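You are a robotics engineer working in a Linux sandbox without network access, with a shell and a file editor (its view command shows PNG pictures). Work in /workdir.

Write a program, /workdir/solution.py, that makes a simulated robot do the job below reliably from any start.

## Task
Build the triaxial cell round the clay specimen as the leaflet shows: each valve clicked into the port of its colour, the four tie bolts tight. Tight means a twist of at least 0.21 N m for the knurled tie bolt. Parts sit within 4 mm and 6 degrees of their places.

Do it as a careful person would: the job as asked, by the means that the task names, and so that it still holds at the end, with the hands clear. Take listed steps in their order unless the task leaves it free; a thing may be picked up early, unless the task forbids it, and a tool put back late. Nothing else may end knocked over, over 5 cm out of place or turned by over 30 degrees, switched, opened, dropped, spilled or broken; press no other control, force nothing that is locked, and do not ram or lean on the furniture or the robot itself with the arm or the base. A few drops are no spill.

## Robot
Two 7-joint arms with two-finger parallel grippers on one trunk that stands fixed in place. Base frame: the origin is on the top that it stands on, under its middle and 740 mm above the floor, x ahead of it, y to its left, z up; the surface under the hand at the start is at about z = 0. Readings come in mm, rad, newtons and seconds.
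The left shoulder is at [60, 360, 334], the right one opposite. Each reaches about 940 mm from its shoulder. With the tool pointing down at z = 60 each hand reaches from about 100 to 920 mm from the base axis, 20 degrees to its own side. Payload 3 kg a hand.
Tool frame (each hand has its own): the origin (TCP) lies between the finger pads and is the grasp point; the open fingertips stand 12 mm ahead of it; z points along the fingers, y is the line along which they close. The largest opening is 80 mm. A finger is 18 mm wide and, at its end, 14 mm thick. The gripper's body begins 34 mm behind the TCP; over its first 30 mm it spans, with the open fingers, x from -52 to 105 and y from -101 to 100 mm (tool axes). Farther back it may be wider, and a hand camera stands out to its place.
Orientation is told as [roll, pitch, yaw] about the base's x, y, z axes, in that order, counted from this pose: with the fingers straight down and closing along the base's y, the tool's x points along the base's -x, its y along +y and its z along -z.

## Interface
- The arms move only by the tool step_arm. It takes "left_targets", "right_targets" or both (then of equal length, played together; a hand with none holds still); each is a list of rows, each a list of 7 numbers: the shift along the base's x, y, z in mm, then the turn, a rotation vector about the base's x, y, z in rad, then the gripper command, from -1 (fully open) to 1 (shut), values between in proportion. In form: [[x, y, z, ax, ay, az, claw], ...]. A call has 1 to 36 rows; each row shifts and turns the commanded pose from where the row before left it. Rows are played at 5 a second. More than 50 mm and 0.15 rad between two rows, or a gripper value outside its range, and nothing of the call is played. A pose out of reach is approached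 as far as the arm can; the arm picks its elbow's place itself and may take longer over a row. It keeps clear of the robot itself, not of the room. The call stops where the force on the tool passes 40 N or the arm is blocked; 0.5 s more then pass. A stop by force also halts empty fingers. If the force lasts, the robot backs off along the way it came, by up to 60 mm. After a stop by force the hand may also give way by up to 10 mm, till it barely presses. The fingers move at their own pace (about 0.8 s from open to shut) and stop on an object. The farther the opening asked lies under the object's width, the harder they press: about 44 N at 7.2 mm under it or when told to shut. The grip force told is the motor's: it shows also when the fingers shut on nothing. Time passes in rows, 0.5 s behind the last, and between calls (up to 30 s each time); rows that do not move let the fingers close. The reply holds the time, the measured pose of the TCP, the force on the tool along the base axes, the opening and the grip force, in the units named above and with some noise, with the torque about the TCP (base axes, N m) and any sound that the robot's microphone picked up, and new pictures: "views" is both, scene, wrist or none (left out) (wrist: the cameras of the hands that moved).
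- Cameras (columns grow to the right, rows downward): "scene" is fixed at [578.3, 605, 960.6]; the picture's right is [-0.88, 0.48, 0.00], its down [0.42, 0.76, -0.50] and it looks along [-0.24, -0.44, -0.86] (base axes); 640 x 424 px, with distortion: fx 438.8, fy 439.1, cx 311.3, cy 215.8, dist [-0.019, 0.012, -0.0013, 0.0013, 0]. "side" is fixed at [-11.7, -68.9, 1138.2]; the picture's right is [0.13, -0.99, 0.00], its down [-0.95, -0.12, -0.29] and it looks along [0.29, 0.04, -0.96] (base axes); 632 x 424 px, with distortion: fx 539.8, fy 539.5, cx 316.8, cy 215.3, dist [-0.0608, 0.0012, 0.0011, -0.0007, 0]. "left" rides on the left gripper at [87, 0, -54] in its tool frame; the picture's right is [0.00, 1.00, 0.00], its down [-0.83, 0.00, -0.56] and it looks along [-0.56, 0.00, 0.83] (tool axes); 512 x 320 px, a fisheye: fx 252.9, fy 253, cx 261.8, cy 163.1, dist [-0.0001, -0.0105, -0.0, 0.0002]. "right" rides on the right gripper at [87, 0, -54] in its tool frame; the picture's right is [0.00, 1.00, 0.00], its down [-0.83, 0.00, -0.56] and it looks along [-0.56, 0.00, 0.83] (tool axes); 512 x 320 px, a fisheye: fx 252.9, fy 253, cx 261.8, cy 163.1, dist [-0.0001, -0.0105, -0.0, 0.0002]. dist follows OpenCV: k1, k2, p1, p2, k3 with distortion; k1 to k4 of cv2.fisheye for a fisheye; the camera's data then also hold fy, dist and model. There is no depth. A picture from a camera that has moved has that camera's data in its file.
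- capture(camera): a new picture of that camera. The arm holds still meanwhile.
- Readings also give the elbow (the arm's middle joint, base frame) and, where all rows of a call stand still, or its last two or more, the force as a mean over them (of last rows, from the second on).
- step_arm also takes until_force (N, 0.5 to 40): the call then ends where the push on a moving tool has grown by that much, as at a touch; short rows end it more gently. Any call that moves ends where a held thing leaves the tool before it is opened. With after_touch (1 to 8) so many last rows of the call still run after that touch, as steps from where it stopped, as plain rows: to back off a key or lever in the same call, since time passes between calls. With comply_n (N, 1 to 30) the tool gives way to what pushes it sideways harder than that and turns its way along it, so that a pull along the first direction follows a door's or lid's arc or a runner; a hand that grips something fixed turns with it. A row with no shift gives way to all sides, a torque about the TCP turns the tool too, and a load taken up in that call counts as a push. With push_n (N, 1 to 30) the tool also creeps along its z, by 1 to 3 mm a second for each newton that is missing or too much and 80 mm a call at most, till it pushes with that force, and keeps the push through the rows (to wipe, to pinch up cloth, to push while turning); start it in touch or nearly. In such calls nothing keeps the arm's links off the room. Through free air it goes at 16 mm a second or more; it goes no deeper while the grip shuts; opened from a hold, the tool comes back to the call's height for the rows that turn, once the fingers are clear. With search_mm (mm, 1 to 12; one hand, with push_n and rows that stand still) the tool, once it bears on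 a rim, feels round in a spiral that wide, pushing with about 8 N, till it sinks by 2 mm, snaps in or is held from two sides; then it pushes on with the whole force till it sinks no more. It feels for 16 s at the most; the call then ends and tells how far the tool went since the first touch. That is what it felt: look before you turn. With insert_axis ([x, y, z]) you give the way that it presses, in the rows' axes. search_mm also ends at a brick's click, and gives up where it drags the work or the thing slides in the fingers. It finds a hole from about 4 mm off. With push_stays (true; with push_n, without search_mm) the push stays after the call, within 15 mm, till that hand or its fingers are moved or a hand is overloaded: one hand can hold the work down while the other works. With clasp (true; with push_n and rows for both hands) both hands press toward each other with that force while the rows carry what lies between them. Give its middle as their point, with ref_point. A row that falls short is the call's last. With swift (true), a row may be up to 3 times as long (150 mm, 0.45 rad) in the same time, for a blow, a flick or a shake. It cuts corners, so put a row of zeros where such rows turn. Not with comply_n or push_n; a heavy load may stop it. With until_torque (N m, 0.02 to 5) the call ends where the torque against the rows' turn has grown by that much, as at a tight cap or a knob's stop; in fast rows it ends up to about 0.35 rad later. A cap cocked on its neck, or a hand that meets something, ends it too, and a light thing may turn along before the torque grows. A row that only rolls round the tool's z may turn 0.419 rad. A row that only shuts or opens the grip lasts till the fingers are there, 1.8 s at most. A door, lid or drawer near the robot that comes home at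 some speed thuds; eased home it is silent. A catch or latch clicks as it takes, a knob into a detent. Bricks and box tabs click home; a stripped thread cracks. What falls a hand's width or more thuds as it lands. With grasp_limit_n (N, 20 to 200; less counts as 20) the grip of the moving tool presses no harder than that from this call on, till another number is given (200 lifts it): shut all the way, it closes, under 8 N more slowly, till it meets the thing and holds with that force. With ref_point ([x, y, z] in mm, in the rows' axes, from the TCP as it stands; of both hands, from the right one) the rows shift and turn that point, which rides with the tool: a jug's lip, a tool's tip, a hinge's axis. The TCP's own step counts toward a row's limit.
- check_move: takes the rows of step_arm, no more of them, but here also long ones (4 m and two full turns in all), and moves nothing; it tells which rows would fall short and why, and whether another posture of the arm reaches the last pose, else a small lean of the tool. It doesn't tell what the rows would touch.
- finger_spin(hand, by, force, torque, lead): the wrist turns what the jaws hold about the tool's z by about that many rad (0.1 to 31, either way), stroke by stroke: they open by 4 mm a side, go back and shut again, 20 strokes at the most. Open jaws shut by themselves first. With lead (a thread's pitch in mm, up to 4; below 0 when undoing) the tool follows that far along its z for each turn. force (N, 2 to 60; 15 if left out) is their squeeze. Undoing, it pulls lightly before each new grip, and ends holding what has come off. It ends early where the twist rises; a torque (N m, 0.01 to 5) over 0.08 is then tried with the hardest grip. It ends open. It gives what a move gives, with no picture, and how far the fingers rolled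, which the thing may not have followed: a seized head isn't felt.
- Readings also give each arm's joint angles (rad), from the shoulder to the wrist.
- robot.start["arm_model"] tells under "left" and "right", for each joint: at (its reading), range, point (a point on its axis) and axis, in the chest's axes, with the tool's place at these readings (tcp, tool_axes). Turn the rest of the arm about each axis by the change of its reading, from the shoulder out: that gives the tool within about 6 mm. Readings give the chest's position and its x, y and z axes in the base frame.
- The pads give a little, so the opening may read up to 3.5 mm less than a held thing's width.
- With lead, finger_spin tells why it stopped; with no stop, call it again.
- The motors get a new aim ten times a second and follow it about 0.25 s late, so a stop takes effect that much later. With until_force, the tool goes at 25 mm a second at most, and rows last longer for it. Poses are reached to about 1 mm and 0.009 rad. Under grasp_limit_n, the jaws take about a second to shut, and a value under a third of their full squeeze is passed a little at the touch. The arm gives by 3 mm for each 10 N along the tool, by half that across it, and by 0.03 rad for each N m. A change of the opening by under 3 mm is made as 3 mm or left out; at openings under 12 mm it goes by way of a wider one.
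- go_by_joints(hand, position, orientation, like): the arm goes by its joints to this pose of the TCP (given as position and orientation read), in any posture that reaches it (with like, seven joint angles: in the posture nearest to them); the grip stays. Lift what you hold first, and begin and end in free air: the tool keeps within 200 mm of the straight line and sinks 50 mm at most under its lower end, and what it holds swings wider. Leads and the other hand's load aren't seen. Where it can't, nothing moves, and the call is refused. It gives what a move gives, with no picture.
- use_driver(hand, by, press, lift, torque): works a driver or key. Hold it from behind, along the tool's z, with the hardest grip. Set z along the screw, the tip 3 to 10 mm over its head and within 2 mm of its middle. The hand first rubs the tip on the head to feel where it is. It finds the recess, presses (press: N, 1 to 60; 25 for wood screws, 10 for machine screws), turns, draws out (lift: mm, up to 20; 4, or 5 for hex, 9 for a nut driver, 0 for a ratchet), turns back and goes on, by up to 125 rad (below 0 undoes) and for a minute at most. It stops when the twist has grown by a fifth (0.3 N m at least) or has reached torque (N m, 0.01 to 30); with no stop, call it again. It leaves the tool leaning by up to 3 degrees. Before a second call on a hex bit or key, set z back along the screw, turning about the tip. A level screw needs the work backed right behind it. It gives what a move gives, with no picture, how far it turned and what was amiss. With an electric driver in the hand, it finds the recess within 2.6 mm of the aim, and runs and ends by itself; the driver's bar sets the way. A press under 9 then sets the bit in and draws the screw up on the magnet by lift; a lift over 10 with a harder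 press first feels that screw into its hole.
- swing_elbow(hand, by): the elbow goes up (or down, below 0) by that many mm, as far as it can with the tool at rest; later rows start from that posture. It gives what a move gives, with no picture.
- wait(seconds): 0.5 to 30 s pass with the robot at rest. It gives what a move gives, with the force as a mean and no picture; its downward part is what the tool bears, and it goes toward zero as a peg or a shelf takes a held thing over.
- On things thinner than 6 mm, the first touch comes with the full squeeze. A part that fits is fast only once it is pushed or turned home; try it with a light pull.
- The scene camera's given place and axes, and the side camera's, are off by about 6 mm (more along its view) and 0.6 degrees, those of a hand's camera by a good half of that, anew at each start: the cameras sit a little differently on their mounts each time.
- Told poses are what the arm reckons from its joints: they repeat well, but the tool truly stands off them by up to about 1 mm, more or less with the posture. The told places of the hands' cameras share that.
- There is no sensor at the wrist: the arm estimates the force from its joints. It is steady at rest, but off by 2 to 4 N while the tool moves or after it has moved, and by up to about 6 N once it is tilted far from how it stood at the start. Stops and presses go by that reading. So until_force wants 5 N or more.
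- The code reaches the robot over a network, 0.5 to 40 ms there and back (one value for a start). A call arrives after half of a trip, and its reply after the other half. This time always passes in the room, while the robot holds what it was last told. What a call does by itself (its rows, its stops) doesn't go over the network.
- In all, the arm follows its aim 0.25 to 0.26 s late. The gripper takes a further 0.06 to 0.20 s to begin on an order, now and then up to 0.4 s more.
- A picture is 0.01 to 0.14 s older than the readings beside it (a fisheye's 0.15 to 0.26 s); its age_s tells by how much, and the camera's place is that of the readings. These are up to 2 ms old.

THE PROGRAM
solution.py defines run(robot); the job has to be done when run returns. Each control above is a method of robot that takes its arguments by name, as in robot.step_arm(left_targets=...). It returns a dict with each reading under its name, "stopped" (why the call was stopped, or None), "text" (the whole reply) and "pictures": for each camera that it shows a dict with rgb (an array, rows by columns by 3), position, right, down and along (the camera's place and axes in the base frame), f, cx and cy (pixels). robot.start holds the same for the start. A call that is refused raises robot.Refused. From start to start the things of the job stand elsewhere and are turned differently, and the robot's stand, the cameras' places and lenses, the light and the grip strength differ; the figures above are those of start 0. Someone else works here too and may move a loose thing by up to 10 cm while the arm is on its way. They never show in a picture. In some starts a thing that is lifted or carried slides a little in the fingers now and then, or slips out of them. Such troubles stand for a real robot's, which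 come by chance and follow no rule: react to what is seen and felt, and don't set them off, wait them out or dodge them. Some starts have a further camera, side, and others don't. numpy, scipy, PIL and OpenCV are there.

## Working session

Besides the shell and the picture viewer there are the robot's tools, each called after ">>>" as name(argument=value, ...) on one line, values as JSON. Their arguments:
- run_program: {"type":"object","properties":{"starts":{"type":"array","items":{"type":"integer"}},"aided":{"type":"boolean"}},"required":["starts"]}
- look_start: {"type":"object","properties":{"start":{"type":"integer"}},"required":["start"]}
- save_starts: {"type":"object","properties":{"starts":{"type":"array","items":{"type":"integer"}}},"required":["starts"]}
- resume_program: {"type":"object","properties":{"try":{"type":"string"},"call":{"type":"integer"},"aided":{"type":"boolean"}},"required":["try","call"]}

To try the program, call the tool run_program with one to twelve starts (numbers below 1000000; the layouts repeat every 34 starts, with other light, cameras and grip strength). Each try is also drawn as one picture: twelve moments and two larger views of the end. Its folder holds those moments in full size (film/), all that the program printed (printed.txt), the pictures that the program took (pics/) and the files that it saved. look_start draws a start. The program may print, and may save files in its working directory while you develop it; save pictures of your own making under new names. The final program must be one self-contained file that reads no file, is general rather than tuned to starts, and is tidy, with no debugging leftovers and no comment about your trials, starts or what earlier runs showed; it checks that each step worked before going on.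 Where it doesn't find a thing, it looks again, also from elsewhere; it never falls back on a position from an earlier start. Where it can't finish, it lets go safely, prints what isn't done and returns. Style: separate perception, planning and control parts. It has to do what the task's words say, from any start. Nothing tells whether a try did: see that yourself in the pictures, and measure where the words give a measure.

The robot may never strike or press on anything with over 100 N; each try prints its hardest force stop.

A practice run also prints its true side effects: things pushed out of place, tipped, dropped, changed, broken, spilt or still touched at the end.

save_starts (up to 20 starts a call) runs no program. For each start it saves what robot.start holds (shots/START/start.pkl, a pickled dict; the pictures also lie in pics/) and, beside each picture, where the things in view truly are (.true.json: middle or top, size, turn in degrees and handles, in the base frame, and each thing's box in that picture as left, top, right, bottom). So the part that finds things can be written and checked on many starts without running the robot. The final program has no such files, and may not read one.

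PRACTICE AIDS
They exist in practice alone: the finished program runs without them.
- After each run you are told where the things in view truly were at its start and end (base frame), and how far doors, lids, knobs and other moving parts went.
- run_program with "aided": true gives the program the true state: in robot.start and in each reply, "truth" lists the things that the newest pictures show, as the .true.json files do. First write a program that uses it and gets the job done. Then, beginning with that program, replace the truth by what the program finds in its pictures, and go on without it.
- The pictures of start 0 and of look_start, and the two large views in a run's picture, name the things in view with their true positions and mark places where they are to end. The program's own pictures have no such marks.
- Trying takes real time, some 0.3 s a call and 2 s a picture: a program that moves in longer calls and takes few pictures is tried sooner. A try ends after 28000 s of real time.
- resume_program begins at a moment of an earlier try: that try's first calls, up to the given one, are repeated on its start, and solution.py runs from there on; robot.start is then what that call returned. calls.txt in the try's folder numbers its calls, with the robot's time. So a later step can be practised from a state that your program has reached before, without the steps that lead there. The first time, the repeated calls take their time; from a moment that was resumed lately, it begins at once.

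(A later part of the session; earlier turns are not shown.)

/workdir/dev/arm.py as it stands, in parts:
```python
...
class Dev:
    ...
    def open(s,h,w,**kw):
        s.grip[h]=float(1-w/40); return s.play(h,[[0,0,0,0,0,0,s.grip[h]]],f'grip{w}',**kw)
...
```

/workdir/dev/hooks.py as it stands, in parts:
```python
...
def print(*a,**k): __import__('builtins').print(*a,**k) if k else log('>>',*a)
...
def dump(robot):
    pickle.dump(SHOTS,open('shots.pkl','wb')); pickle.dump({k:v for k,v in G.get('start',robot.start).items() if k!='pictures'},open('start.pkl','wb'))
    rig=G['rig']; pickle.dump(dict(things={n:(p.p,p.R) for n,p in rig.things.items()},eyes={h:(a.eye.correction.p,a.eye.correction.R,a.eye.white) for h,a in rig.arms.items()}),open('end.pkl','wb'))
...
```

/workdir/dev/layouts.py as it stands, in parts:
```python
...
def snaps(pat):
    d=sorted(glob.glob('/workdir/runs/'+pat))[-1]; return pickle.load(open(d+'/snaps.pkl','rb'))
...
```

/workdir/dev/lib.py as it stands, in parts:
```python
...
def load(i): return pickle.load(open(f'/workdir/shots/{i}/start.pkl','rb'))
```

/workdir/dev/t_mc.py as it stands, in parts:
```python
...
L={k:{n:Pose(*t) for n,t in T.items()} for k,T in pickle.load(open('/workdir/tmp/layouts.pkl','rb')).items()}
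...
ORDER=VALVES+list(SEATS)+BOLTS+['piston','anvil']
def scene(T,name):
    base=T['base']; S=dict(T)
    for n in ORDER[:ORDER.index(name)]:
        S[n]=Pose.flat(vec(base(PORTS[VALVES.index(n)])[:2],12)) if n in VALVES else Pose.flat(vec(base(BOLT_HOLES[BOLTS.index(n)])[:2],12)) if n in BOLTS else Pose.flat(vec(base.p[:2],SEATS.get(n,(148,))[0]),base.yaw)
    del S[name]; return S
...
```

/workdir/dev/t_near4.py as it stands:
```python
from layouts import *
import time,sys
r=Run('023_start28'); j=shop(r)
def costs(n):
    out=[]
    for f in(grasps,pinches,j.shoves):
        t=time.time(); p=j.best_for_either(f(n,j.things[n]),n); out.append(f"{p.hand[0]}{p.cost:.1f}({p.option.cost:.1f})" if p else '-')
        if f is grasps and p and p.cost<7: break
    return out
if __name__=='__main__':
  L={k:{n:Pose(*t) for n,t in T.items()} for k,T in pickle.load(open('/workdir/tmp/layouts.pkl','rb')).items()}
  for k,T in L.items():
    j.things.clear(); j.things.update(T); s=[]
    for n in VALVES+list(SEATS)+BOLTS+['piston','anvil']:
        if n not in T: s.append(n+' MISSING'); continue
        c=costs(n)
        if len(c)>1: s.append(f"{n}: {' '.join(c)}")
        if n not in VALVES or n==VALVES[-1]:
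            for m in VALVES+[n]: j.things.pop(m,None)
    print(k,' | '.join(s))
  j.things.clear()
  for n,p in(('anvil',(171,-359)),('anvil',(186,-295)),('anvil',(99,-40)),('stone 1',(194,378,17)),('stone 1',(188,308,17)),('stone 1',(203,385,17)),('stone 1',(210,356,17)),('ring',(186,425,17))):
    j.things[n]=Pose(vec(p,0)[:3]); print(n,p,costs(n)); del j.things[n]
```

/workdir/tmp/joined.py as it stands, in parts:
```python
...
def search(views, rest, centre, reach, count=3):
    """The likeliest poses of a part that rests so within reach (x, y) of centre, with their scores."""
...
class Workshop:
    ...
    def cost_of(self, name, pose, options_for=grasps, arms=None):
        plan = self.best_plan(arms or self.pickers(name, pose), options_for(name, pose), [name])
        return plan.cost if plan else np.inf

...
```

```bash
cd /workdir && cat dev/t_lay.py | head -60; cat dev/t_mc.py; cat dev/hooks.py
```

```text
from t_near4 import *
L={k:{n:Pose(*t) for n,t in T.items()} for k,T in pickle.load(open('/workdir/tmp/layouts.pkl','rb')).items()}
def why(k,n,f,top=4):
    j.things.clear(); j.things.update(L[k]); O=f(n,j.things[n]); arm=j.arms[0]; res=[]
    room=j.rig.room(arm,[n],j.parked['right'])
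    for o in O:
        car=arm.carried(o.note.opening,False); p,R=between(o.way,4); e=ease(room.tool_gaps(p,R,car),car[:,3]).min(); res.append(e)
    res=np.array(res); print(k,n,j.things[n].p,len(O),(res>3).sum())
    for i in np.argsort(-res)[:top]:
        t=O[i].way[-2]; print('   ',round(res[i],1),t.p,'yaw',np.degrees(bearing(t.R[:,1])-np.pi/2).round(),'tilt',np.arcsin(t.R[2,0]).round(2),'lean',np.arcsin(t.R[2,1]).round(2),{a:(float(b[0]),b[1]) for a,b in blockers(j,arm,t,O[i].note.opening,[n]).items()},[[round(float(p.cost),1) for p in j.plans(a,[O[i]],[n],O[i].note.opening,other_q=j.parked[j.rig.other(a).hand])] for a in j.arms])
if __name__=='__main__':
    ims=[]
    for k in(4,7,0,12,25,10):
        j.things.clear(); j.things.update(L[k]); im=topview(j,0.8)[100:,150:-100].copy(); cv2.putText(im,str(k),(10,30),0,1,(0,0,0)); ims.append(cv2.resize(im,None,fx=0.8,fy=0.8))
    cv2.imwrite('/workdir/tmp/sheet.jpg',np.vstack([np.hstack(ims[i:i+2]) for i in(0,2,4)]))
def diagnose(arm,t,opening,without,top=3):
    room=j.rig.room(arm,without,j.parked[j.rig.other(arm).hand]); ch=arm.chain; car=arm.carried(opening,False); radii=vec(ch.links[:,3],car[:,3]); link=vec(ch.link_of,np.full(len(car),7))
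    _,Q=ch.postures(t.p[None],t.R[None])
    if not len(Q): return 'no posture'
    sl=ch.slack(Q); g=room.arm_gaps(Q,car)[0]; e=g*np.interp(radii,[5,12,25,45],[3.5,1.5,1.3,0.6]); out=[]
    for i in np.argsort(-np.minimum(e.min(1),(sl-0.04)*200))[:top]:
        k=e[i].argmin(); c=ch.spheres(Q[i],car)[k]
        out.append(f"sl{sl[i]:.2f} e{e[i,k]:.0f} link{link[k]:.0f} r{radii[k]:.0f} at{c.round()} q{Q[i].round(1)}")
    return out
from offplan import *
import sys,time
L={k:{n:Pose(*t) for n,t in T.items()} for k,T in pickle.load(open('/workdir/tmp/layouts.pkl','rb')).items()}
r=Run('057_start2'); j=shop(r,r.view(90).things)
ORDER=VALVES+list(SEATS)+BOLTS+['piston','anvil']
def scene(T,name):
    base=T['base']; S=dict(T)
    for n in ORDER[:ORDER.index(name)]:
        S[n]=Pose.flat(vec(base(PORTS[VALVES.index(n)])[:2],12)) if n in VALVES else Pose.flat(vec(base(BOLT_HOLES[BOLTS.index(n)])[:2],12)) if n in BOLTS else Pose.flat(vec(base.p[:2],SEATS.get(n,(148,))[0]),base.yaw)
    del S[name]; return S
def sample(kind,rng):
    while True:
        k=list(L)[rng.integers(len(L))]; T=L[k]; name=rng.choice([n for n in ORDER if kind_of(n)==kind]); S=scene(T,name); j.things.clear(); j.things.update(S)
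        yaw=rng.uniform(0,6.28); home=middle_of(name,T[name])*[1,1,0]; look=look_of(name); rest=next(x for x in look.rests if abs(x.pose.axis[2])<0.5)
        out={'valve':0,'specimen':50,'bolt':rng.uniform(110,150),'piston':rng.uniform(70,130),'anvil':0,'cap':0}[kind]
        if kind in STUBBY: rest=look.rests[rng.choice([0,0,1,2])]
        c=home+out*heading(yaw)+rng.normal(0,35 if out==0 else 10)*heading(yaw)+rng.normal(0,35)*heading(yaw+1.57)
        room=j.rig.room(j.arms[0])
        for rs in [rest]+(list(look.leanings[:4]) if kind=='bolt' else []):
            p=Pose.flat(c,yaw)*rs.pose
            pts=np.vstack([np.c_[p(np.linspace(a,b,12)[:,None]*EZ),np.full(12,rr)][(2 if b-a<3*rr else 1):-(2 if b-a<3*rr else 1)] for rr,a,b in TURNED[kind]])
            if room.gaps(pts[:,:3],pts[:,3],room.solids+room.own).min()>0: j.things[name]=p; return k,name,p
if __name__=='__main__':
  for kind in sys.argv[2:]:
    rng=np.random.default_rng(5); res=[]; t=time.time()
    for i in range(int(sys.argv[1])):
        k,n,p=sample(kind,rng); j.able=j.arms
        how='d'
        if not j.cost_of(n,p)<50:
            how='p' if j.cost_of(n,p,pinches,j.arms)<50 else 's' if j.cost_of(n,p,j.shoves,j.arms)<50 else '-'
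            if hasattr(j,'drags') and how in 's-' and j.cost_of(n,p,j.drags,j.arms)<50: how={'s':'b','-':'g'}[how]
        res.append(how)
    print(kind,''.join(res),{h:res.count(h) for h in set(res)},round(time.time()-t),flush=True)
# ---- development hooks (not part of the final file) ----
import pickle,time,re,traceback,sys
np.set_printoptions(precision=2,suppress=True,linewidth=170)
LOG=open('log.txt','w'); SHOTS=[]; G={}
def log(*a):
    print(f"[{G['rig'].reply.get('clock',0):6.1f}]" if 'rig' in G else '',*a,file=LOG,flush=True)
def print(*a,**k): __import__('builtins').print(*a,**k) if k else log('>>',*a)
_look=Rig.look
def _look2(s,arm):
    cap=s.robot.capture; box={}
    class P:
        def __getattr__(_,k): return getattr(real,k)
        def capture(_,**k): box['r']=cap(**k); return box['r']
    real=s.robot; s.robot=P()
    try: v=_look(s,arm)
    finally: s.robot=real
    r=box['r']; v.truth=r.get('truth'); v.index=len(SHOTS)
    SHOTS.append(dict(cam=arm.hand,tag=sys._getframe(1).f_code.co_name,pic=r['pictures'][arm.hand],truth=r.get('truth'),state={k:x for k,x in s.reply.items() if k not in('pictures','text','arm_model','truth')},
       things={n:(p.p,p.R) for n,p in s.things.items()},loads={h:(a.load,a.held.p,a.held.R) for h,a in s.arms.items() if a.load},corr=(arm.eye.correction.p,arm.eye.correction.R),white=arm.eye.white,calibrated=arm.eye.calibrated))
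    return v
Rig.look=_look2
_rinit=Rig.__init__
def _rinit2(s,robot): _rinit(s,robot); G['rig']=s
Rig.__init__=_rinit2
def dump(robot):
    pickle.dump(SHOTS,open('shots.pkl','wb')); pickle.dump({k:v for k,v in G.get('start',robot.start).items() if k!='pictures'},open('start.pkl','wb'))
    rig=G['rig']; pickle.dump(dict(things={n:(p.p,p.R) for n,p in rig.things.items()},eyes={h:(a.eye.correction.p,a.eye.correction.R,a.eye.white) for h,a in rig.arms.items()}),open('end.pkl','wb'))
_run=run
def run(robot):
    t=time.time()
    try: _run(robot)
    except (Exception,Budget): log(traceback.format_exc())
    try:
        T={}
        for cam in('scene','side','left','right'):
            try: r=robot.capture(camera=cam)
            except Exception: continue
            for x in r.get('truth') or []: T[x['name'],tuple(x['centre'])]=x
        pickle.dump(list(T.values()),open('truth_end.pkl','wb'))
    finally: log('real',round(time.time()-t),'cpu',round(time.process_time())); dump(robot)
NAMES={'cell base':'base','porous stone':'stone','clay specimen':'specimen','specimen top cap':'cap','seal ring':'ring','clear chamber':'chamber','top plate':'plate','loading piston':'piston','piston anvil':'anvil','knurled tie bolt':'bolt',**{f'{c} valve':f'valve {c}' for c in COLOURS}}
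def terr(n,pose,T):
    if not T: return ''
    k=n if n in NAMES.values() else kind_of(n)
    mid=vec(0,-24,22) if n=='base' else vec(0,0,23) if n=='plate' else vec(0,0,TURNED[kind_of(n)][-1][2]/2) if kind_of(n) in TURNED else vec(0,0,0)
    c=[(pose(mid)-t['centre'],t) for t in T if NAMES.get(t['name'])==k]
    if not c: return 'no truth'
    e,t=min(c,key=lambda x:norm(x[0]))
    return f"err {e.round(1)} tilt {np.degrees(angle_between(pose.axis,EZ)):.1f}/{t['tilt']}"+(f" yaw {np.degrees(wrap(pose.yaw-np.radians(t['yaw']),np.pi/2)):.1f}" if n in('base','plate') else '')
def extra(l):
    s=' | '.join(x for x in l['text'].split('\n') if x.strip() and not x.startswith(('head pan','left_','right_','chest','clock','left joints','right joints')))
    return re.sub(r'stops so far: [^|]*','',s).replace('stopped in row','@').replace("the force on the tool changed by as much as was asked; the commanded pose now lies on the row's line, as far along as the tool got",'touch')[:300]
def state(a):
    l=a.rig.reply; h=a.hand
    return f"{h[0].upper()} p={l[h+'_position']} F={l[h+'_wrist_force']} Tz={l[h+'_ft_torque'][2]} w={l[h+'_width']} g={l[h+'_gripper_force']}"
_call=Arm.call
def _call2(s,control,**k):
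    try: r=_call(s,control,**k)
    except Trouble as t: log('   refused',t); raise
    e=extra(r).strip(' |')
    if e or any(x in k for x in('until_force','until_torque','push_n','grasp_limit_n')): log('   ',control,{a:b for a,b in k.items() if not a.endswith('targets') and a not in('like','position','orientation','hand')},state(s),e)
    return r
Arm.call=_call2
def traced(cls,name,after=None):
    f=getattr(cls,name)
    def g(s,*a,**k):
        if not after: log('==',name,*[x for x in a if isinstance(x,(str,int,float))])
        r=f(s,*a,**k)
        if after: log('  ',name,after(s,r,*a,**k))
        return r
    g.title=name; setattr(cls,name,g)
_measure=measure
def measure(views,name,guess,*a,**k):
    r=_measure(views,name,guess,*a,**k); who=sys._getframe(1).f_code.co_name
    if who not in('find','calibrate','measure_held','measure_around'): log('   measure',who,name,f'#{views[0].index} q{r.quality:.2f} n{r.seen} moved',(r.pose.p-guess.p).round(1),terr(name,r.pose,views[0].truth))
    return r
_ma=measure_around
def measure_around(views,name,guess):
    r=_ma(views,name,guess)
    if len(views)<12: log('   around',name,f'#{views[0].index} q{r.quality:.2f} n{r.seen} moved',(r.pose.p-guess.p).round(1),terr(name,r.pose,views[0].truth))
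    return r
_mh=measure_held
def measure_held(view,name,held):
    r=_mh(view,name,held); log('   held',name,f'#{view.index} q{r.quality:.2f} n{r.seen} moved',held.twist_to(r.pose)*vec(1,1,1,57,57,57),terr(name,view.tool*r.pose,view.truth),'before',terr(name,view.tool*held,view.truth)); return r
_find=find
def find(views,name,*a,**k):
    r=_find(views,name,*a,**k)
    if len(views)<12 or r is None: log('   find',name,r and r.p,r and terr(name,r,views[0].truth))
    return r
traced(Workshop,'calibrate',lambda s,f,arm:f"{arm.hand} q{f.quality:.2f} {f.pose.p} {np.degrees(f.pose.yaw):.2f} {arm.eye.correction.p} {np.degrees(rotvec_of(arm.eye.correction.R))}")
# snapshots for resuming
SNAPS=[]
def freeze(x):
    if isinstance(x,Pose): return ('Pose',x.p,x.R)
    if isinstance(x,Arm): return x.hand
    if isinstance(x,(Grip,WayOut)): return (type(x).__name__,*map(freeze,x))
    if isinstance(x,dict): return {k:freeze(v) for k,v in x.items()}
    if isinstance(x,list): return [freeze(v) for v in x]
    return x
def thaw(x):
    if isinstance(x,tuple) and x and isinstance(x[0],str): return globals()[x[0]](*map(thaw,x[1:]))
    if isinstance(x,dict): return {k:thaw(v) for k,v in x.items()}
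    if isinstance(x,list): return [thaw(v) for v in x]
    return x
def snapshot(j,title):
    SNAPS.append(freeze(dict(clock=j.rig.reply.get('clock',0),title=title,things=j.things,job={k:v for k,v in vars(j).items() if k not in('rig','things','arms')},
      arms={a.hand:dict(arm={k:v for k,v in vars(a).items() if k not in('rig','robot','chain','eye','hand')},eye=dict(vars(a.eye),mounts=a.eye.mounts[-3:])) for a in j.arms})))
    pickle.dump(SNAPS,open('snaps.pkl','wb'))
def restore(j,s):
    s=thaw(s); j.things.update(s['things']); vars(j).update(s['job']); j.able=j.arms
    for a in j.arms: vars(a).update(s['arms'][a.hand]['arm']); vars(a.eye).update(s['arms'][a.hand]['eye'])
_persist=Builder.persist
def _persist2(j,step,*a,**k):
    snapshot(j,' '.join([getattr(step,'title',step.__name__),*map(str,a)]))
    try: return _persist(j,step,*a,**k)
    except Trouble: raise
    except Exception: log(traceback.format_exc()); raise
Builder.persist=_persist2
class Resumed:
    def __init__(s,robot,d):
        s._r=robot; s.start={**pickle.load(open(d+'/start.pkl','rb')),**robot.start,'pictures':{}}
    def __getattr__(s,k): return getattr(s._r,k)
def resume(pattern,clock,first,prepare=None):
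    global _run
    import glob
    d=sorted(glob.glob('/workdir/runs/'+pattern))[-1]
    def go(robot):
        j=Builder(Resumed(robot,d)); G['start']=j.rig.robot.start
        if prepare: prepare(j,d)
        else: restore(j,[s for s in pickle.load(open(d+'/snaps.pkl','rb')) if abs(s['clock']-clock)<0.06][-1])
        if callable(first): return first(j)
        steps=j.steps(); steps=steps[[t for t,_ in steps].index(first):]
        for t,s in steps: s()
        log('all done'); j.stand_back()
    _run=go
class Budget(BaseException): pass
LIMIT=dict(clock=2900,real=5400); T0=time.time()
_call3=Arm.call
def _call4(s,control,**k):
    if s.rig.reply.get('clock',0)>LIMIT['clock'] or time.time()-T0>LIMIT['real']: raise Budget('out of budget')
    return _call3(s,control,**k)
Arm.call=_call4
# watch the stack and the base
W={}
_call5=Arm.call
def _call6(s,control,**k):
    r=_call5(s,control,**k); T=r.get('truth') or []
    b=[t for t in T if t['name']=='cell base']; c=[t for t in T if t['name']=='specimen top cap' and 138<t['centre'][2]<148]
    if b and c:
        b,c=b[0],c[0]; y=np.radians(b['yaw']); ax=np.array(b['centre'][:2])+24*np.array([-np.sin(y),np.cos(y)])
        now=dict(cap=np.array(c['centre'][:2])-ax,yaw=c['yaw']-b['yaw'],base=ax,byaw=b['yaw'],tilt=(b['tilt'],c['tilt']),t=r['clock'])
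        if not W or norm(now['cap']-W['cap'])>1.45 or abs((now['yaw']-W['yaw']+180)%360-180)>2.5 or norm(ax-W['base'])>1.45 or abs(now['byaw']-W['byaw'])>1.5 or now['tilt']!=W['tilt']:
            rows=k.get(s.hand+'_targets'); log('!! stack',{a:np.round(x,1).tolist() for a,x in now.items() if a!='t'},'last seen',W.get('seen'),control,rows and np.sum(rows,0)[:6].round(2),'by',' < '.join(f.name for f in traceback.extract_stack()[::-1][1:9] if f.name not in('g','play','shift')),state(s)); W.update(now)
        W['seen']=r['clock']
    return r
Arm.call=_call6
```

```bash
cd /workdir/dev && cat > t_init.py <<'EOF'
from t_mc import *
ks=[int(a) for a in sys.argv[1:]] or list(L)
for k in ks:
    T=L[k]; out=[]
    for n in ORDER:
        if n not in T: out.append(n+':missing'); continue
        S=scene(T,n); j.things.clear(); j.things.update(S); p=T[n]; j.things[n]=p; j.able=j.arms
        c=j.cost_of(n,p)
        if c>7:
            out.append(f"{n}: d{c:.1f} p{j.cost_of(n,p,pinches,j.arms)+2:.1f} s{j.cost_of(n,p,j.shoves,j.arms)+6:.1f}")
    print(k,out,flush=True)
EOF
(OMP_NUM_THREADS=1 timeout 500 python3 t_init.py $(seq 0 16) > ../tmp/a.txt 2>&1 &  OMP_NUM_THREADS=1 timeout 500 python3 t_init.py $(seq 17 33) > ../tmp/b.txt 2>&1; wait); cat ../tmp/a.txt ../tmp/b.txt
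```

```text
0 ['valve red: dinf pinf s16.4', 'valve green: dinf p6.6 s11.8']
1 ['valve blue: dinf p8.8 s11.9', 'valve green: dinf p5.5 s9.2', 'valve yellow: d8.1 p3.8 s7.6']
2 ['valve blue: dinf p2.3 s8.2', 'valve yellow: dinf p2.3 s7.7']
3 ['valve red: dinf p3.1 s9.5', 'valve blue: dinf p5.4 s9.0']
4 ['valve red: dinf p16.7 s29.8', 'valve blue: dinf p10.6 s22.9', 'valve yellow: dinf p4.9 s10.7', 'stone 1: dinf p6.6 sinf', 'stone 2: dinf p7.0 sinf']
5 ['valve red: dinf p4.6 s9.1', 'valve green: dinf p3.5 s12.7', 'valve yellow: dinf p7.7 s23.6']
6 ['valve red: dinf p3.4 s8.5', 'valve green: dinf p3.1 s7.7', 'specimen: d8.2 p6.2 sinf']
7 ['valve red: dinf p3.3 s7.7', 'valve green: d8.5 p6.5 s7.8', 'specimen: dinf p8.7 sinf']
8 ['valve red: dinf p9.6 s23.3']
Traceback (most recent call last):
  File "/workdir/dev/t_init.py", line 4, in <module>
    T=L[k]; out=[]
      ~^^^
KeyError: 9
Traceback (most recent call last):
  File "/workdir/dev/t_init.py", line 4, in <module>
    T=L[k]; out=[]
      ~^^^
KeyError: 17
```

```bash
cd /workdir && cat src/g_moves.py
```

```text
# ============================================================================
# Planning: where a hand may go to look, to grasp and to put down
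# ============================================================================

YAWS = np.radians(np.arange(-180, 180, 15))
FINE_YAWS = np.radians(np.arange(-180, 180, 10))
SURVEY_POINTS = [(470, 60), (130, 110), (250, 260), (480, 290), (480, 540), (230, 550)]
# Postures in which an arm points away from the table, with its broad shoulder turned either way.
PARKING = np.array([[-0.5, -0.48, -0.5, 2.24, -0.23, 1.33, 0.1], [-1.9, -0.16, 0.0, 2.05, 0.0, 1.25, 0.0]])
# How far a hand can tilt either way with its fingertips on the table.
LOW_TILTS = (-0.45, 0.8)


def standing(cost, pose):
    return Option(cost, [pose, pose], None)


def parking_posture(chain, now, point):
    """The posture that leaves the other hand most room above a point; of two that leave enough, the nearer."""
    links = chain.spheres(PARKING, np.zeros((0, 4)))[:, chain.link_of == 0]
    room = np.minimum(norm((links - point)[..., :2]).min(-1), 175)
    return PARKING[np.argmax(room - norm(PARKING - now))]


def viewing_options(eye, point, distance, yaw, insist, slants=(0.0, 0.15, 0.3), screens=()):
    """Tool poses that aim the hand's camera at a point and past the screens, best of all at the first slant."""
    options = []
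    for turned, slant, farther in itertools.product(YAWS[::2], slants, (0, 50, 120)):
        R = Pose.tool(point, yaw + turned, 0.6 - slant).R
        tool = Pose(point - R @ eye.mount([0, 0, distance + farther]), R)
        options.append(standing(3 * abs(slant - slants[0]) + insist * abs(turned) + farther / 200, tool))
    sights = np.array([option.way[0](eye.mount.p) for option in options]) - point
    hidden = sum((solid.first_hit(point, sights, 8.0) < 1 for solid in screens), np.zeros(len(options))) > 0
    return [option._replace(cost=option.cost + 8 * blind, note=OPEN_HAND) for option, blind in zip(options, hidden)]


def hovering_options(point, height, yaw):
    """Upright tool poses straight above a point, near that height and yaw."""
    return [standing(4 * abs(turned) + higher / 30, Pose.tool(vec(point[:2], height + higher), yaw + turned))
            for turned in (0, 0.3, -0.3, 0.6, -0.6) for higher in (0, 30, 60, 100, 150)]


# height and offset place the TCP on the part; width is what the jaws then read.
# A grip serves to "fit" the part, to "pass" it to the other hand, or only to "shift" it on the table.
Grip = namedtuple("Grip", "height offset opening force width release lean use", defaults=[0.0, "fit"])
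GRIPS = {
    "valve": Grip(45, 0, 32, 200, 19, 28, 0.0),
    "ring": Grip(13, 43, 22, 30, 6.8, 16, 0.15),
    "stone": Grip(13, 0, 52, 30, 36.5, 46, 0.0),
    "specimen": Grip(62, 0, 52, 20, 37.8, 48, 0.75),
    "cap": Grip(16, 0, 52, 30, 37.2, 48, 0.3),
    "chamber": Grip(134, 43, 22, 200, 7, 16, 0.3),
    "plate": Grip(35, 0, 48, 200, 32, 44, 0.3),
    "bolt": Grip(184, 0, 42, 200, 27.5, 38, 0.3),
    "piston": Grip(106, 0, 28, 200, 12, 22, 0.3),
    "anvil": Grip(16, 0, 40, 30, 25.6, 36, 0.45),
}
# A long part that lies or stands on its head is held low, so that the other hand can take its top.
LOW_GRIPS = {
    "valve": Grip(19, 0, 28, 200, 15, 28, use="pass"),
    "specimen": Grip(32, 0, 52, 20, 37.8, 48, use="pass"),
    "bolt": Grip(125, 0, 22, 200, 7.5, 20, use="pass"),
    "piston": Grip(58, 0, 26, 200, 11.5, 24, use="pass"),
}
OPEN_HAND = Grip(0, 0, 80, 0, None, 80)
# How far from its low grip a lying rod may also be taken.
ROD_SHIFTS = {"bolt": (0, 25, -25, -50, -75), "piston": (0, 18, -18, -33)}
# The shifts, tilts and leans with which a long part that lies in a tight corner may be taken.
AWKWARD_GRASPS = {
    "bolt": ((0, 30, -30, -60, -85), (0, 0.35, -0.35, 0.7), (0, 0.1, -0.1, 0.22, -0.22)),
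    "piston": ((0, 25, -25, 42, -42), (0, 0.35, -0.35, 0.7), (0, 0.07, -0.07, 0.12, -0.12)),
    "specimen": ((6, 30, -18), (0, 0.35, -0.35, -0.6, 0.7, 0.95), (0, 0.18, -0.18, 0.35, -0.35)),
}
HOVER = 60.0
FINGERTIP = 12.0


def from_above(cost, tool, lift=HOVER, note=None):
    return Option(cost, [tool, tool.shifted(lift * EZ)], note)


def tip_depth(tool, opening=0.0):
    """How far below the TCP the fingertips' lowest corner is."""
    return np.abs(tool.R[2]) @ vec(9, opening / 2 + 14, FINGERTIP)


def off_the_table(tool, level=0.0, opening=0.0):
    """The pose drawn back along the fingers until their tips clear the table, or another level."""
    return tool.shifted(max(level + tip_depth(tool, opening) + 1.5 - tool.p[2], 0) * tool.axis / tool.axis[2])


def level_of(name, pose):
    """The height of a part's lowest point."""
    solids = solids_of({name: pose})
    return min(s.pose.p[2] - np.abs(s.pose.R[2]) @ s.half - s.rounding * norm(s.pose.R[2, :2]) for s in solids)


def grasps(name, pose):
    """The ways to grasp a part, whether it stands, lies or stands on its head."""
    kind, upness = kind_of(name), pose.axis[2]
    if upness > 0.8:
        in_cell = kind == "bolt" and pose.p[2] > DECK / 2
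        return upright_grasps(pose, GRIPS[kind], 190 if in_cell else HOVER + 15)
    if kind in STUBBY:
        return tipping_grasps(kind, pose)
    if kind not in LOW_GRIPS:
        return []
    if upness < -0.8:
        return upright_grasps(pose, LOW_GRIPS[kind]._replace(height=LOW_GRIPS[kind].height - 4))
    return lying_grasps(kind, pose, bearing(pose.axis), LOW_GRIPS[kind])


def lying_grasps(kind, pose, yaw, low_grip, shifts=None, tilts=(0, 0.15, -0.15, 0.3, -0.3), leans=(0,)):
    """Grasps across a lying part, with the hand tilted along it and leaning round it."""
    slope = 0.15 * np.trunc(pose.axis[2] / dot(pose.axis, heading(yaw)) / 0.2)
    level, options = level_of(kind, pose), []
    for shift, askew, tilt, lean in itertools.product(shifts or ROD_SHIFTS.get(kind, (0,)), (0, 0.2, -0.2), tilts, leans):
        grip = low_grip._replace(height=low_grip.height + shift)
        R = turn(lean * pose.axis) @ Pose.tool(pose.p, yaw + askew, tilt - slope).R
        point = pose(grip.height * EZ)
        tool = off_the_table(Pose(point + 5 * turn(lean * pose.axis) @ EZ, R), level, grip.opening)
        if not lean or dot(point - tool.p, tool.axis) < FINGERTIP - 1.5:
            options.append(from_above(abs(shift) / 20 + 5 * abs(askew) + 10 * abs(tilt) + 8 * abs(lean), tool, note=grip))
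    return options


def righting_tilt(held):
    """The tilt in which a hand on the table holds its load most nearly upright."""
    return np.clip(np.arctan2(held.axis[0], -held.axis[2]), *LOW_TILTS)


def tipping_grasps(kind, pose):
    """Grasps of a short part, best of all those from which it can be turned farthest towards upright."""
    grip = GRIPS[kind]._replace(height=TURNED[kind][0][2] / 2, use="shift")
    level = level_of(kind, pose)
    yaws = YAWS if pose.axis[2] < -0.8 else bearing(pose.axis) + vec(0, np.pi)
    options = []
    for yaw, tilt in itertools.product(yaws, np.linspace(*LOW_TILTS, 8)):
        tool = off_the_table(backed_off(Pose.tool(middle_of(kind, pose), yaw, tilt), 4), level)
        gain = abs(righting_tilt(tool.inverse() * pose) - tilt)
        options.append(from_above(8 * (np.ptp(LOW_TILTS) - gain), tool, note=grip))
    return options


def upright_grasps(pose, grip, lift=HOVER + 15):
    tilts = np.arange(-5, 6) * 0.15
    lean = turn_onto(EZ, pose.axis * np.sign(pose.axis[2]))
    options = []
    for yaw, tilt, offset in itertools.product(YAWS, tilts[np.abs(tilts) < grip.lean + 0.01], sorted({grip.offset, -grip.offset})):
        R = lean @ Pose.tool(pose.p, yaw, tilt).R
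        tool = off_the_table(Pose(pose(grip.height * EZ) + offset * R[:, 1], R))
        options.append(from_above(8 * abs(tilt), tool, lift, grip))
    return options


def footprint(name, pose):
    """Points round a turned part as it is seen from above."""
    sections = TURNED[kind_of(name)]
    if abs(pose.axis[2]) > 0.8:
        return pose.p + circle(max(sections)[0], 0, 48)
    rim = [np.linspace([0, -r, z], [0, r, z], 21) for r, *ends in sections for z in ends]
    rim += [np.linspace([0, s * r, a], [0, s * r, b], 21) for r, a, b in sections for s in (1, -1)]
    return np.vstack(rim) @ [np.zeros(3), np.cross(EZ, pose.axis), pose.axis] + pose.p


def middle_of(name, pose):
    return pose(TURNED[kind_of(name)][-1][2] / 2 * EZ)


def end_for_end(name, pose):
    return pose * Pose(TURNED[kind_of(name)][-1][2] * EZ, turn(EY * np.pi))


def pinches(name, pose):
    """Any grasps of a part that will do for taking it out of a tight corner."""
    kind, options = kind_of(name), grasps(name, pose)
    if kind == "valve" and abs(pose.axis[2]) < 0.8:
        options += lying_pinches(name, pose)
    elif kind in LOW_GRIPS and abs(pose.axis[2]) < 0.8:
        grip = LOW_GRIPS[kind]._replace(opening=LOW_GRIPS[kind].width + 8, release=LOW_GRIPS[kind].width + 10, use="shift")
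        for way in (1, -1):
            options += lying_grasps(kind, pose, bearing(way * pose.axis), grip, *AWKWARD_GRASPS[kind])
    elif kind in ("stone", "specimen", *STUBBY) and pose.axis[2] > 0.8:
        touched = pose((TURNED[kind][0][2] - (12 if kind == "specimen" else 3.5)) * EZ)
        for yaw, tilt in itertools.product(YAWS, (-0.3, -0.45, -0.6, -0.75, 0.7, 0.85, 1.0)):
            tool = off_the_table(backed_off(Pose.tool(touched, yaw, tilt), 6))
            options.append(from_above(6 * abs(tilt), tool, HOVER, GRIPS[kind]._replace(use="shift")))
    return options


def lying_pinches(name, pose):
    """Grasps from side to side or from end to end, wherever the pads find faces that lie opposite each other."""
    rim, centre, level = footprint(name, pose), middle_of(name, pose), level_of(name, pose)
    options = []
    for askew in FINE_YAWS:
        yaw = bearing(pose.axis) + askew
        ahead, aside = heading(yaw), heading(yaw + np.pi / 2)
        x, y = (rim - centre) @ ahead, (rim - centre) @ aside
        for middle in np.arange(x.min() + 2, x.max(), 2.0):
            pad, swept = np.abs(x - middle) < 8, np.abs(x - middle) < 11
            low, high = y[swept].min(), y[swept].max()
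            first, second = x[pad & (y < y[pad].min() + 0.6)], x[pad & (y > y[pad].max() - 0.6)]
            skew = max(first.min() - second.max(), second.min() - first.max(), 0) / np.ptp(y[pad])
            if (skew < 0.35 and np.ptp(y[pad]) > 40) or (abs(wrap(askew, np.pi)) < 0.55 and np.ptp(y[pad]) > 14):
                point = centre + middle * ahead + (low + high) / 2 * aside
                opening = 6 * np.ceil((high - low + 5) / 6)
                grip = Grip(dot(point - pose.p, pose.axis), 0, opening, 30, None, opening + 3, use="shift")
                cost = 5 * abs(wrap(askew, np.pi / 2)) + abs(middle - 2.5 * np.cos(askew)) / 8
                options += [from_above(cost + 6 * abs(tilt), off_the_table(Pose.tool(point, yaw, tilt), level), HOVER, grip)
                            for tilt in (0, 0.3, -0.3, -0.47, 0.7, 0.85)]
    return options


def tightness(room, spots, radius):
    """How hard it would be to grasp a low part of that radius at each of some spots on the table."""
    tilts = (0.0, *LOW_TILTS)
    carried = np.vstack([room.chain.hand, finger_spheres(2 * radius + 12)])
    R = np.array([Pose.tool(EZ, yaw, tilt).R for yaw in YAWS[::2] for tilt in tilts])
    cost = np.minimum(crowding(ease(room.tool_gaps(spots[:, None] + 16 * EZ, R, carried), carried[:, 3])), 20)
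    return np.sort(cost + 6 * np.abs(np.tile(tilts, len(R) // 3)))[:, :6].mean(1)


def finger_placings(name, pose, opening):
    """Tool poses in which a face of one finger stands beside a low part.

    Each comes with its cost, the way that it faces and the point where it is to touch.
    """
    centre = middle_of(name, pose) * [1, 1, 0]
    rim = footprint(name, pose) - centre
    heights = (7, 13 if kind_of(name) == "valve" else 19) if name != "piston" else (4,)
    for facing, side, tilt in itertools.product(range(len(FINE_YAWS)), (1, -1), np.arange(-4, 7) * 0.14):
        way, along = heading(FINE_YAWS[facing] + vec(0, np.pi / 2))
        x, y = rim @ along, rim @ way
        for height in heights:
            tool = off_the_table(backed_off(Pose.tool(centre + height * EZ, bearing(side * along), tilt), 8))
            tool = tool.shifted(along * dot(centre - tool(vec(0, 0, 8)), along))
            for off, face in itertools.product(np.ptp(x) * vec(0, 0.25, -0.25), (opening / 2, -opening / 2 - 14)):
                touch = off * along + y[np.abs(x - off) < 13].min() * way
                cost = 10 * abs(off) / np.ptp(x) + 3 * abs(tilt) + height / 12
                yield cost, facing, touch, tool.shifted(touch + (face - 3) * way)


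def shoves(room, name, pose, count=1200):
    """Ways to push a low part along the table with one finger of the open hand, to where there is more room."""
    kind = kind_of(name)
    if not (kind in STUBBY or kind in LOW_GRIPS and abs(pose.axis[2]) < 0.8) or level_of(name, pose) > 5:
        return []
    grip, distances = OPEN_HAND, vec(30, 50, 75)
    carried = np.vstack([room.chain.hand, finger_spheres(grip.opening)])
    shifts = (heading(FINE_YAWS)[:, None] * distances[:, None]).reshape(-1, 3)
    middle, length = middle_of(name, pose), TURNED[kind][-1][2]
    ends, solids = middle * [1, 1, 0] + shifts, room.solids + room.own
    gaps = room.gaps(ends + 12 * EZ, 14, solids)
    if length > 60:
        gaps = np.minimum(gaps, room.gaps(pose(grid(0, 0, (0, length))) + shifts[:, None], 0, solids).min(1))
    free = np.minimum.accumulate(gaps.reshape(-1, 3), 1).ravel() > 0
    outcome = np.where(free, tightness(room, ends, 12) + norm(shifts) / 60, np.inf)
    asides = np.cross(EZ, unit(shifts))
    breadths = np.ptp(footprint(name, pose) @ asides.T, axis=0)
    placings = list(finger_placings(name, pose, grip.opening))
    p, R = map(np.array, zip(*((tool.p, tool.R) for *_, tool in placings)))
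    crowded = crowding(ease(room.tool_gaps(p, R, carried), carried[:, 3]))
    options = []
    for k in np.argsort(crowded + [cost for cost, *_ in placings])[:min(count, np.isfinite(crowded).sum())]:
        cost, facing, touch, start = placings[k]
        skews = angle_between(shifts, heading(FINE_YAWS[facing]))
        tried = np.flatnonzero((skews < 0.4) & (np.abs(asides @ touch) < 0.33 * breadths))
        costs = cost + outcome[tried] + 3 * skews[tried]
        costs[ease(room.tool_gaps(start.p + shifts[tried], start.R, carried), carried[:, 3]) < 3] = np.inf
        if np.isfinite(costs).any():
            end = start.shifted(shifts[tried[costs.argmin()]])
            options.append(Option(costs.min(), [end.shifted(HOVER * EZ), end, start, start.shifted(HOVER * EZ)], grip))
    return options


def raisings(name, pose):
    """Ways to pinch the wall of a lying tube at its mouth, and to stand it up with its far edge on the table."""
    (radius, _, length), middle = TURNED[name][0], middle_of(name, pose)
    grip = GRIPS[name]._replace(height=length - 4, use="shift")
    options = []
    for end, side, tilt, swivel in itertools.product((1, -1), (1, -1), (1.2, 1.1), (0, 0.4, -0.4, 0.8, -0.8)):
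        outward = heading(bearing(end * pose.axis))
        hinge, swing = np.cross(outward, EZ), []
        lying = Pose.tool((grip.height - length / 2) * outward + side * grip.offset * hinge, bearing(outward), tilt)
        for angle in np.linspace(np.pi / 2, 0, 7):
            rise = (length / 2 + 1.5) * np.sin(angle) + radius * (np.cos(angle) - 1)
            swing.append(Pose(middle + rise * EZ, turn(swivel * angle * EZ) @ turn(angle * hinge)) * lying)
        way = [swing[0].shifted(HOVER * EZ), *swing, backed_off(swing[-1])]
        options.append(Option(5 * (1.2 - tilt) + 6 * abs(swivel), way, grip))
    return options


def open_spots(room, near, count=10):
    """Points on the table with room round them for a part and a hand, the most open and nearest first."""
    spots = grid(np.arange(120, 501, 20), np.arange(-440, 441, 20), 0)
    gaps = room.tool_gaps(spots, np.eye(3), np.array([[0, 0, 10, 10], [0, 0, 70, 45], [0, 0, 150, 80.0]]))
    cost = np.maximum(vec(50, 25, 40) - gaps, 0).sum(-1) / 8 + norm((spots - near)[:, :2]) / 120
    for _ in range(count):
        spot = spots[cost.argmin()]
        cost[norm(spots - spot) < 70] = np.inf
        yield spot


def laying_options(room, spot, name, held):
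    """Ways to put a held part down on a spot of the table: upright, if it can stand and the hand can turn it so."""
    stands = kind_of(name) not in LOW_GRIPS or kind_of(name) == "specimen" and held.axis[2] < -0.7
    load, options = load_spheres(name, held), []
    for yaw in YAWS:
        tool = Pose.tool(spot, yaw, righting_tilt(held) if stands else 0.6 * (held.axis[2] < -0.9))
        lift = max(0.5 - level_of(name, tool * held), tip_depth(tool) + 1.5)
        tool = tool.shifted(vec((spot - solids_of({name: tool * held})[0].pose.p)[:2], lift))
        clear = room.tool_gaps(tool.p, tool.R, load).min()
        if clear > 8:
            options.append(from_above(max(35 - clear, 0) / 5, tool))
    return options


def closed_on(tool, pose, grip):
    """Where a part lies in the tool frame once the jaws have shut on it and squared it."""
    held = tool.inverse() * pose
    point = held(grip.height * EZ)
    squared = turn_onto(held.axis, EY * np.sign(held.axis[1]) if abs(held.axis[1]) > 0.7 else unit(held.axis * [1, 0, 1]))
    point[1] = np.sign(point[1]) * grip.offset
    return Pose(point - squared @ held.axis * grip.height, squared @ held.R)


def aligned(tool, held, point, axis=EZ, square_to=None):
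    """The pose near that tool pose which sets a held part on a point and along an axis.

    With square_to, its sides also come parallel to that yaw.
    """
    R = turn_onto(tool.R @ held.axis, axis) @ tool.R
    if square_to is not None:
        R = turn(EZ * wrap(square_to - bearing(R @ held.R[:, 0]), np.pi / 2)) @ R
    return Pose(point - R @ held.p, R)


def screwed(tool, angle):
    """The poses that an upright tool goes through as it turns clockwise by an angle, the last one first."""
    return [tool.nudged(vec(0, 0, 0, 0, 0, -share * angle)) for share in ((1, 2 / 3, 1 / 3, 0) if angle else (0,))]


def setting_options(held, point, lift, square_to=None, twist=0.0):
    """Ways to set a held part on a point from above, and to turn it there by twist."""
    tools = [aligned(Pose.tool(point, yaw), held, point, EZ, square_to) for yaw in (YAWS if square_to is None else YAWS[::6])]
    return [Option(0, screwed(tool, twist) + [tool.shifted(lift * EZ)], None) for tool in tools]


def backed_off(tool, by=HOVER):
    return tool.shifted(-by * tool.axis)


def offering_options(held, height, side):
    """Ways for a hand on that side to hold a part out, top first, to the other hand."""
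    options = []
    best_slope = np.clip(0.8 - 0.5 * np.arctan2(held.axis[2], -held.axis[0]), 0, 0.9)
    for x, y, z, yaw, slope in itertools.product((330, 250, 410), (0, -80, 80), (300, 380, 460), (0, 0.5, -0.5), (0, -0.3)):
        tool = Pose.tool([x, y, z], yaw - side * np.pi / 2, -best_slope - slope)
        axis = tool.R @ -EX
        tool = aligned(tool, held, tool.p - height * axis, axis)
        cost = abs(x - 330) / 150 + abs(y) / 150 + (z - 300) / 60 + abs(yaw) + abs(slope)
        options.append(Option(cost, [tool, backed_off(tool)], None))
    return options


def taking_options(giver, part, grip):
    """Grasps, from its top, of a part that another tool holds low."""
    closing = unit(giver.R[:, 1] - part.axis * dot(giver.R[:, 1], part.axis))
    options = []
    for y, tilt in itertools.product((closing, -closing), (0, 0.2, -0.2, 0.4, -0.4)):
        tool = Pose(part(grip.height * EZ), turn(tilt * y) @ np.array([np.cross(y, -part.axis), y, -part.axis]).T)
        options.append(Option(3 - 3 * dot(tool.R[:, 0], giver.axis) + 15 * abs(tilt), [tool, backed_off(tool)], grip))
    return options


def axes_at(tool, held):
    """Directions across the jaws, along their closing and up the load, as rows."""
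    up = tool.R @ held.axis
    return np.array([np.cross(tool.R[:, 1], up), tool.R[:, 1], up])


def swung(pose, pivot, point, by):
    """The pose turned about a pivot, so that a point which rides with it is shifted by that much."""
    R = turn_onto(point - pivot, point + by - pivot)
    return Pose(pivot + R @ (pose.p - pivot), R @ pose.R)


def likeliest_spot(misses, spread, catch=1.0):
    """Where to try next for a hole that lies within spread (x, y) of nought and was missed at those spots."""
    spots = grid(*np.outer(spread, np.linspace(-4, 4, 33)), 0)[:, :2]
    belief = np.exp(-norm(spots / spread) ** 1.5)
    for miss in misses:
        belief *= 0.03 + ramp(norm(spots - miss), 0.6 * catch, 1.4 * catch)
    return spots[(ramp(cdist(spots, spots), 1.4 * catch, 0.6 * catch) @ belief).argmax()]


Stroke = namedtuple("Stroke", "angle opening")


def winding_options(head, angles):
    """Ways to come down on a bolt's head and to turn it by strokes."""
    options = []
    for yaw, angle in itertools.product(YAWS[::2], angles):
        way = screwed(Pose.tool(head, yaw), angle) + [Pose.tool(head + 45 * EZ, yaw)]
        options.append(Option(1.5 * (max(angles) - angle), way, Stroke(angle, GRIPS["bolt"].release)))
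    return options
```

```bash
cd /workdir/dev && cat > mk_lay.py <<'EOF'
import pickle,glob,re
L=pickle.load(open('/workdir/tmp/layouts.pkl','rb')); print(sorted(L))
for d in sorted(glob.glob('/workdir/runs/0[3-5]*_start*')):
    k=int(re.search(r'start(\d+)',d)[1])%34
    try: S=pickle.load(open(d+'/snaps.pkl','rb'))
    except Exception: continue
    s=[x for x in S if len(x['things'])>=22 and not x['job'].get('fitted')]
    if s and k not in L: L[k]={n:(p[1],p[2]) for n,p in s[0]['things'].items()}
print(sorted(L)); pickle.dump(L,open('/workdir/tmp/layouts.pkl','wb'))
EOF
python3 mk_lay.py; sed -i 's/^ks=.*/ks=[int(a) for a in sys.argv[1:] if int(a) in L]/' t_init.py
(OMP_NUM_THREADS=1 timeout 500 python3 t_init.py $(seq 9 20) > ../tmp/a.txt 2>&1 &  OMP_NUM_THREADS=1 timeout 500 python3 t_init.py $(seq 21 33) > ../tmp/b.txt 2>&1; wait); cat ../tmp/a.txt ../tmp/b.txt
```

```text
[0, 1, 2, 3, 4, 5, 6, 7, 8, 10, 11, 12, 25]
[0, 1, 2, 3, 4, 5, 6, 7, 8, 9, 10, 11, 12, 13, 14, 15, 16, 17, 18, 19, 20, 21, 22, 23, 24, 25, 26, 27, 28, 29, 30, 31, 32, 33]
9 ['valve red: dinf p4.8 s27.3', 'valve blue: dinf p5.3 s10.4']
10 ['valve green: dinf p5.4 s8.4', 'anvil: dinf pinf sinf']
11 ['valve red: dinf p2.3 s7.4', 'valve yellow: d13.3 p4.6 s8.5']
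12 ['valve red: dinf p4.5 s9.0', 'valve blue: dinf p20.7 s40.1', 'valve green: dinf p7.7 s18.7', 'valve yellow: dinf p5.1 s14.2']
13 ['valve red: dinf p8.0 s12.1']
14 ['valve red: dinf p7.3 s12.6', 'valve blue: dinf p3.6 s8.5']
15 ['valve red: dinf p5.1 s9.5', 'valve blue: dinf p3.5 s9.7', 'stone 1: dinf p6.9 sinf', 'stone 2: dinf p6.7 sinf']
16 ['valve yellow: dinf p5.6 s12.2']
17 ['valve blue: dinf p2.8 s7.6', 'valve yellow: dinf p3.7 s7.9', 'anvil: dinf p8.6 s9.4']
18 ['valve blue: dinf p6.4 s9.7', 'valve yellow: d7.1 p6.3 s8.8', 'stone 1: dinf p6.7 sinf', 'stone 2: dinf p5.3 sinf']
19 ['valve red: dinf p12.5 s33.6', 'valve yellow: dinf p7.0 s10.2']
20 ['valve red: dinf p6.4 s11.9', 'valve blue: dinf p2.7 s9.2']
21 ['valve red: dinf p2.5 s7.5', 'valve green: dinf p7.1 s10.0']
22 ['valve red: dinf p6.9 s15.3', 'valve blue: dinf p3.3 s10.0', 'stone 1: dinf p7.1 sinf', 'stone 2: dinf p5.8 sinf']
23 []
24 ['valve yellow: dinf p3.0 s7.8', 'stone 1: dinf p6.7 sinf']
25 ['valve red: dinf p14.3 s23.1']
26 ['valve red: dinf p4.5 s8.5', 'valve blue: dinf p3.2 s8.7', 'stone 1: dinf p7.2 sinf', 'stone 2: dinf p6.9 sinf']
27 ['valve yellow: dinf p3.1 s10.5', 'stone 1: dinf p6.0 sinf']
28 ['valve blue: dinf p8.1 s10.6']
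29 []
30 ['valve red: dinf p7.0 sinf', 'stone 1: dinf p12.1 sinf', 'stone 2: dinf p6.5 sinf']
31 ['valve yellow: dinf p4.3 s7.8', 'stone 1: dinf p6.5 sinf']
32 ['valve green: dinf p7.3 s10.2', 'valve yellow: dinf p3.6 s8.6', 'stone 1: dinf p7.1 sinf', 'stone 2: dinf p5.6 sinf']
33 []
```

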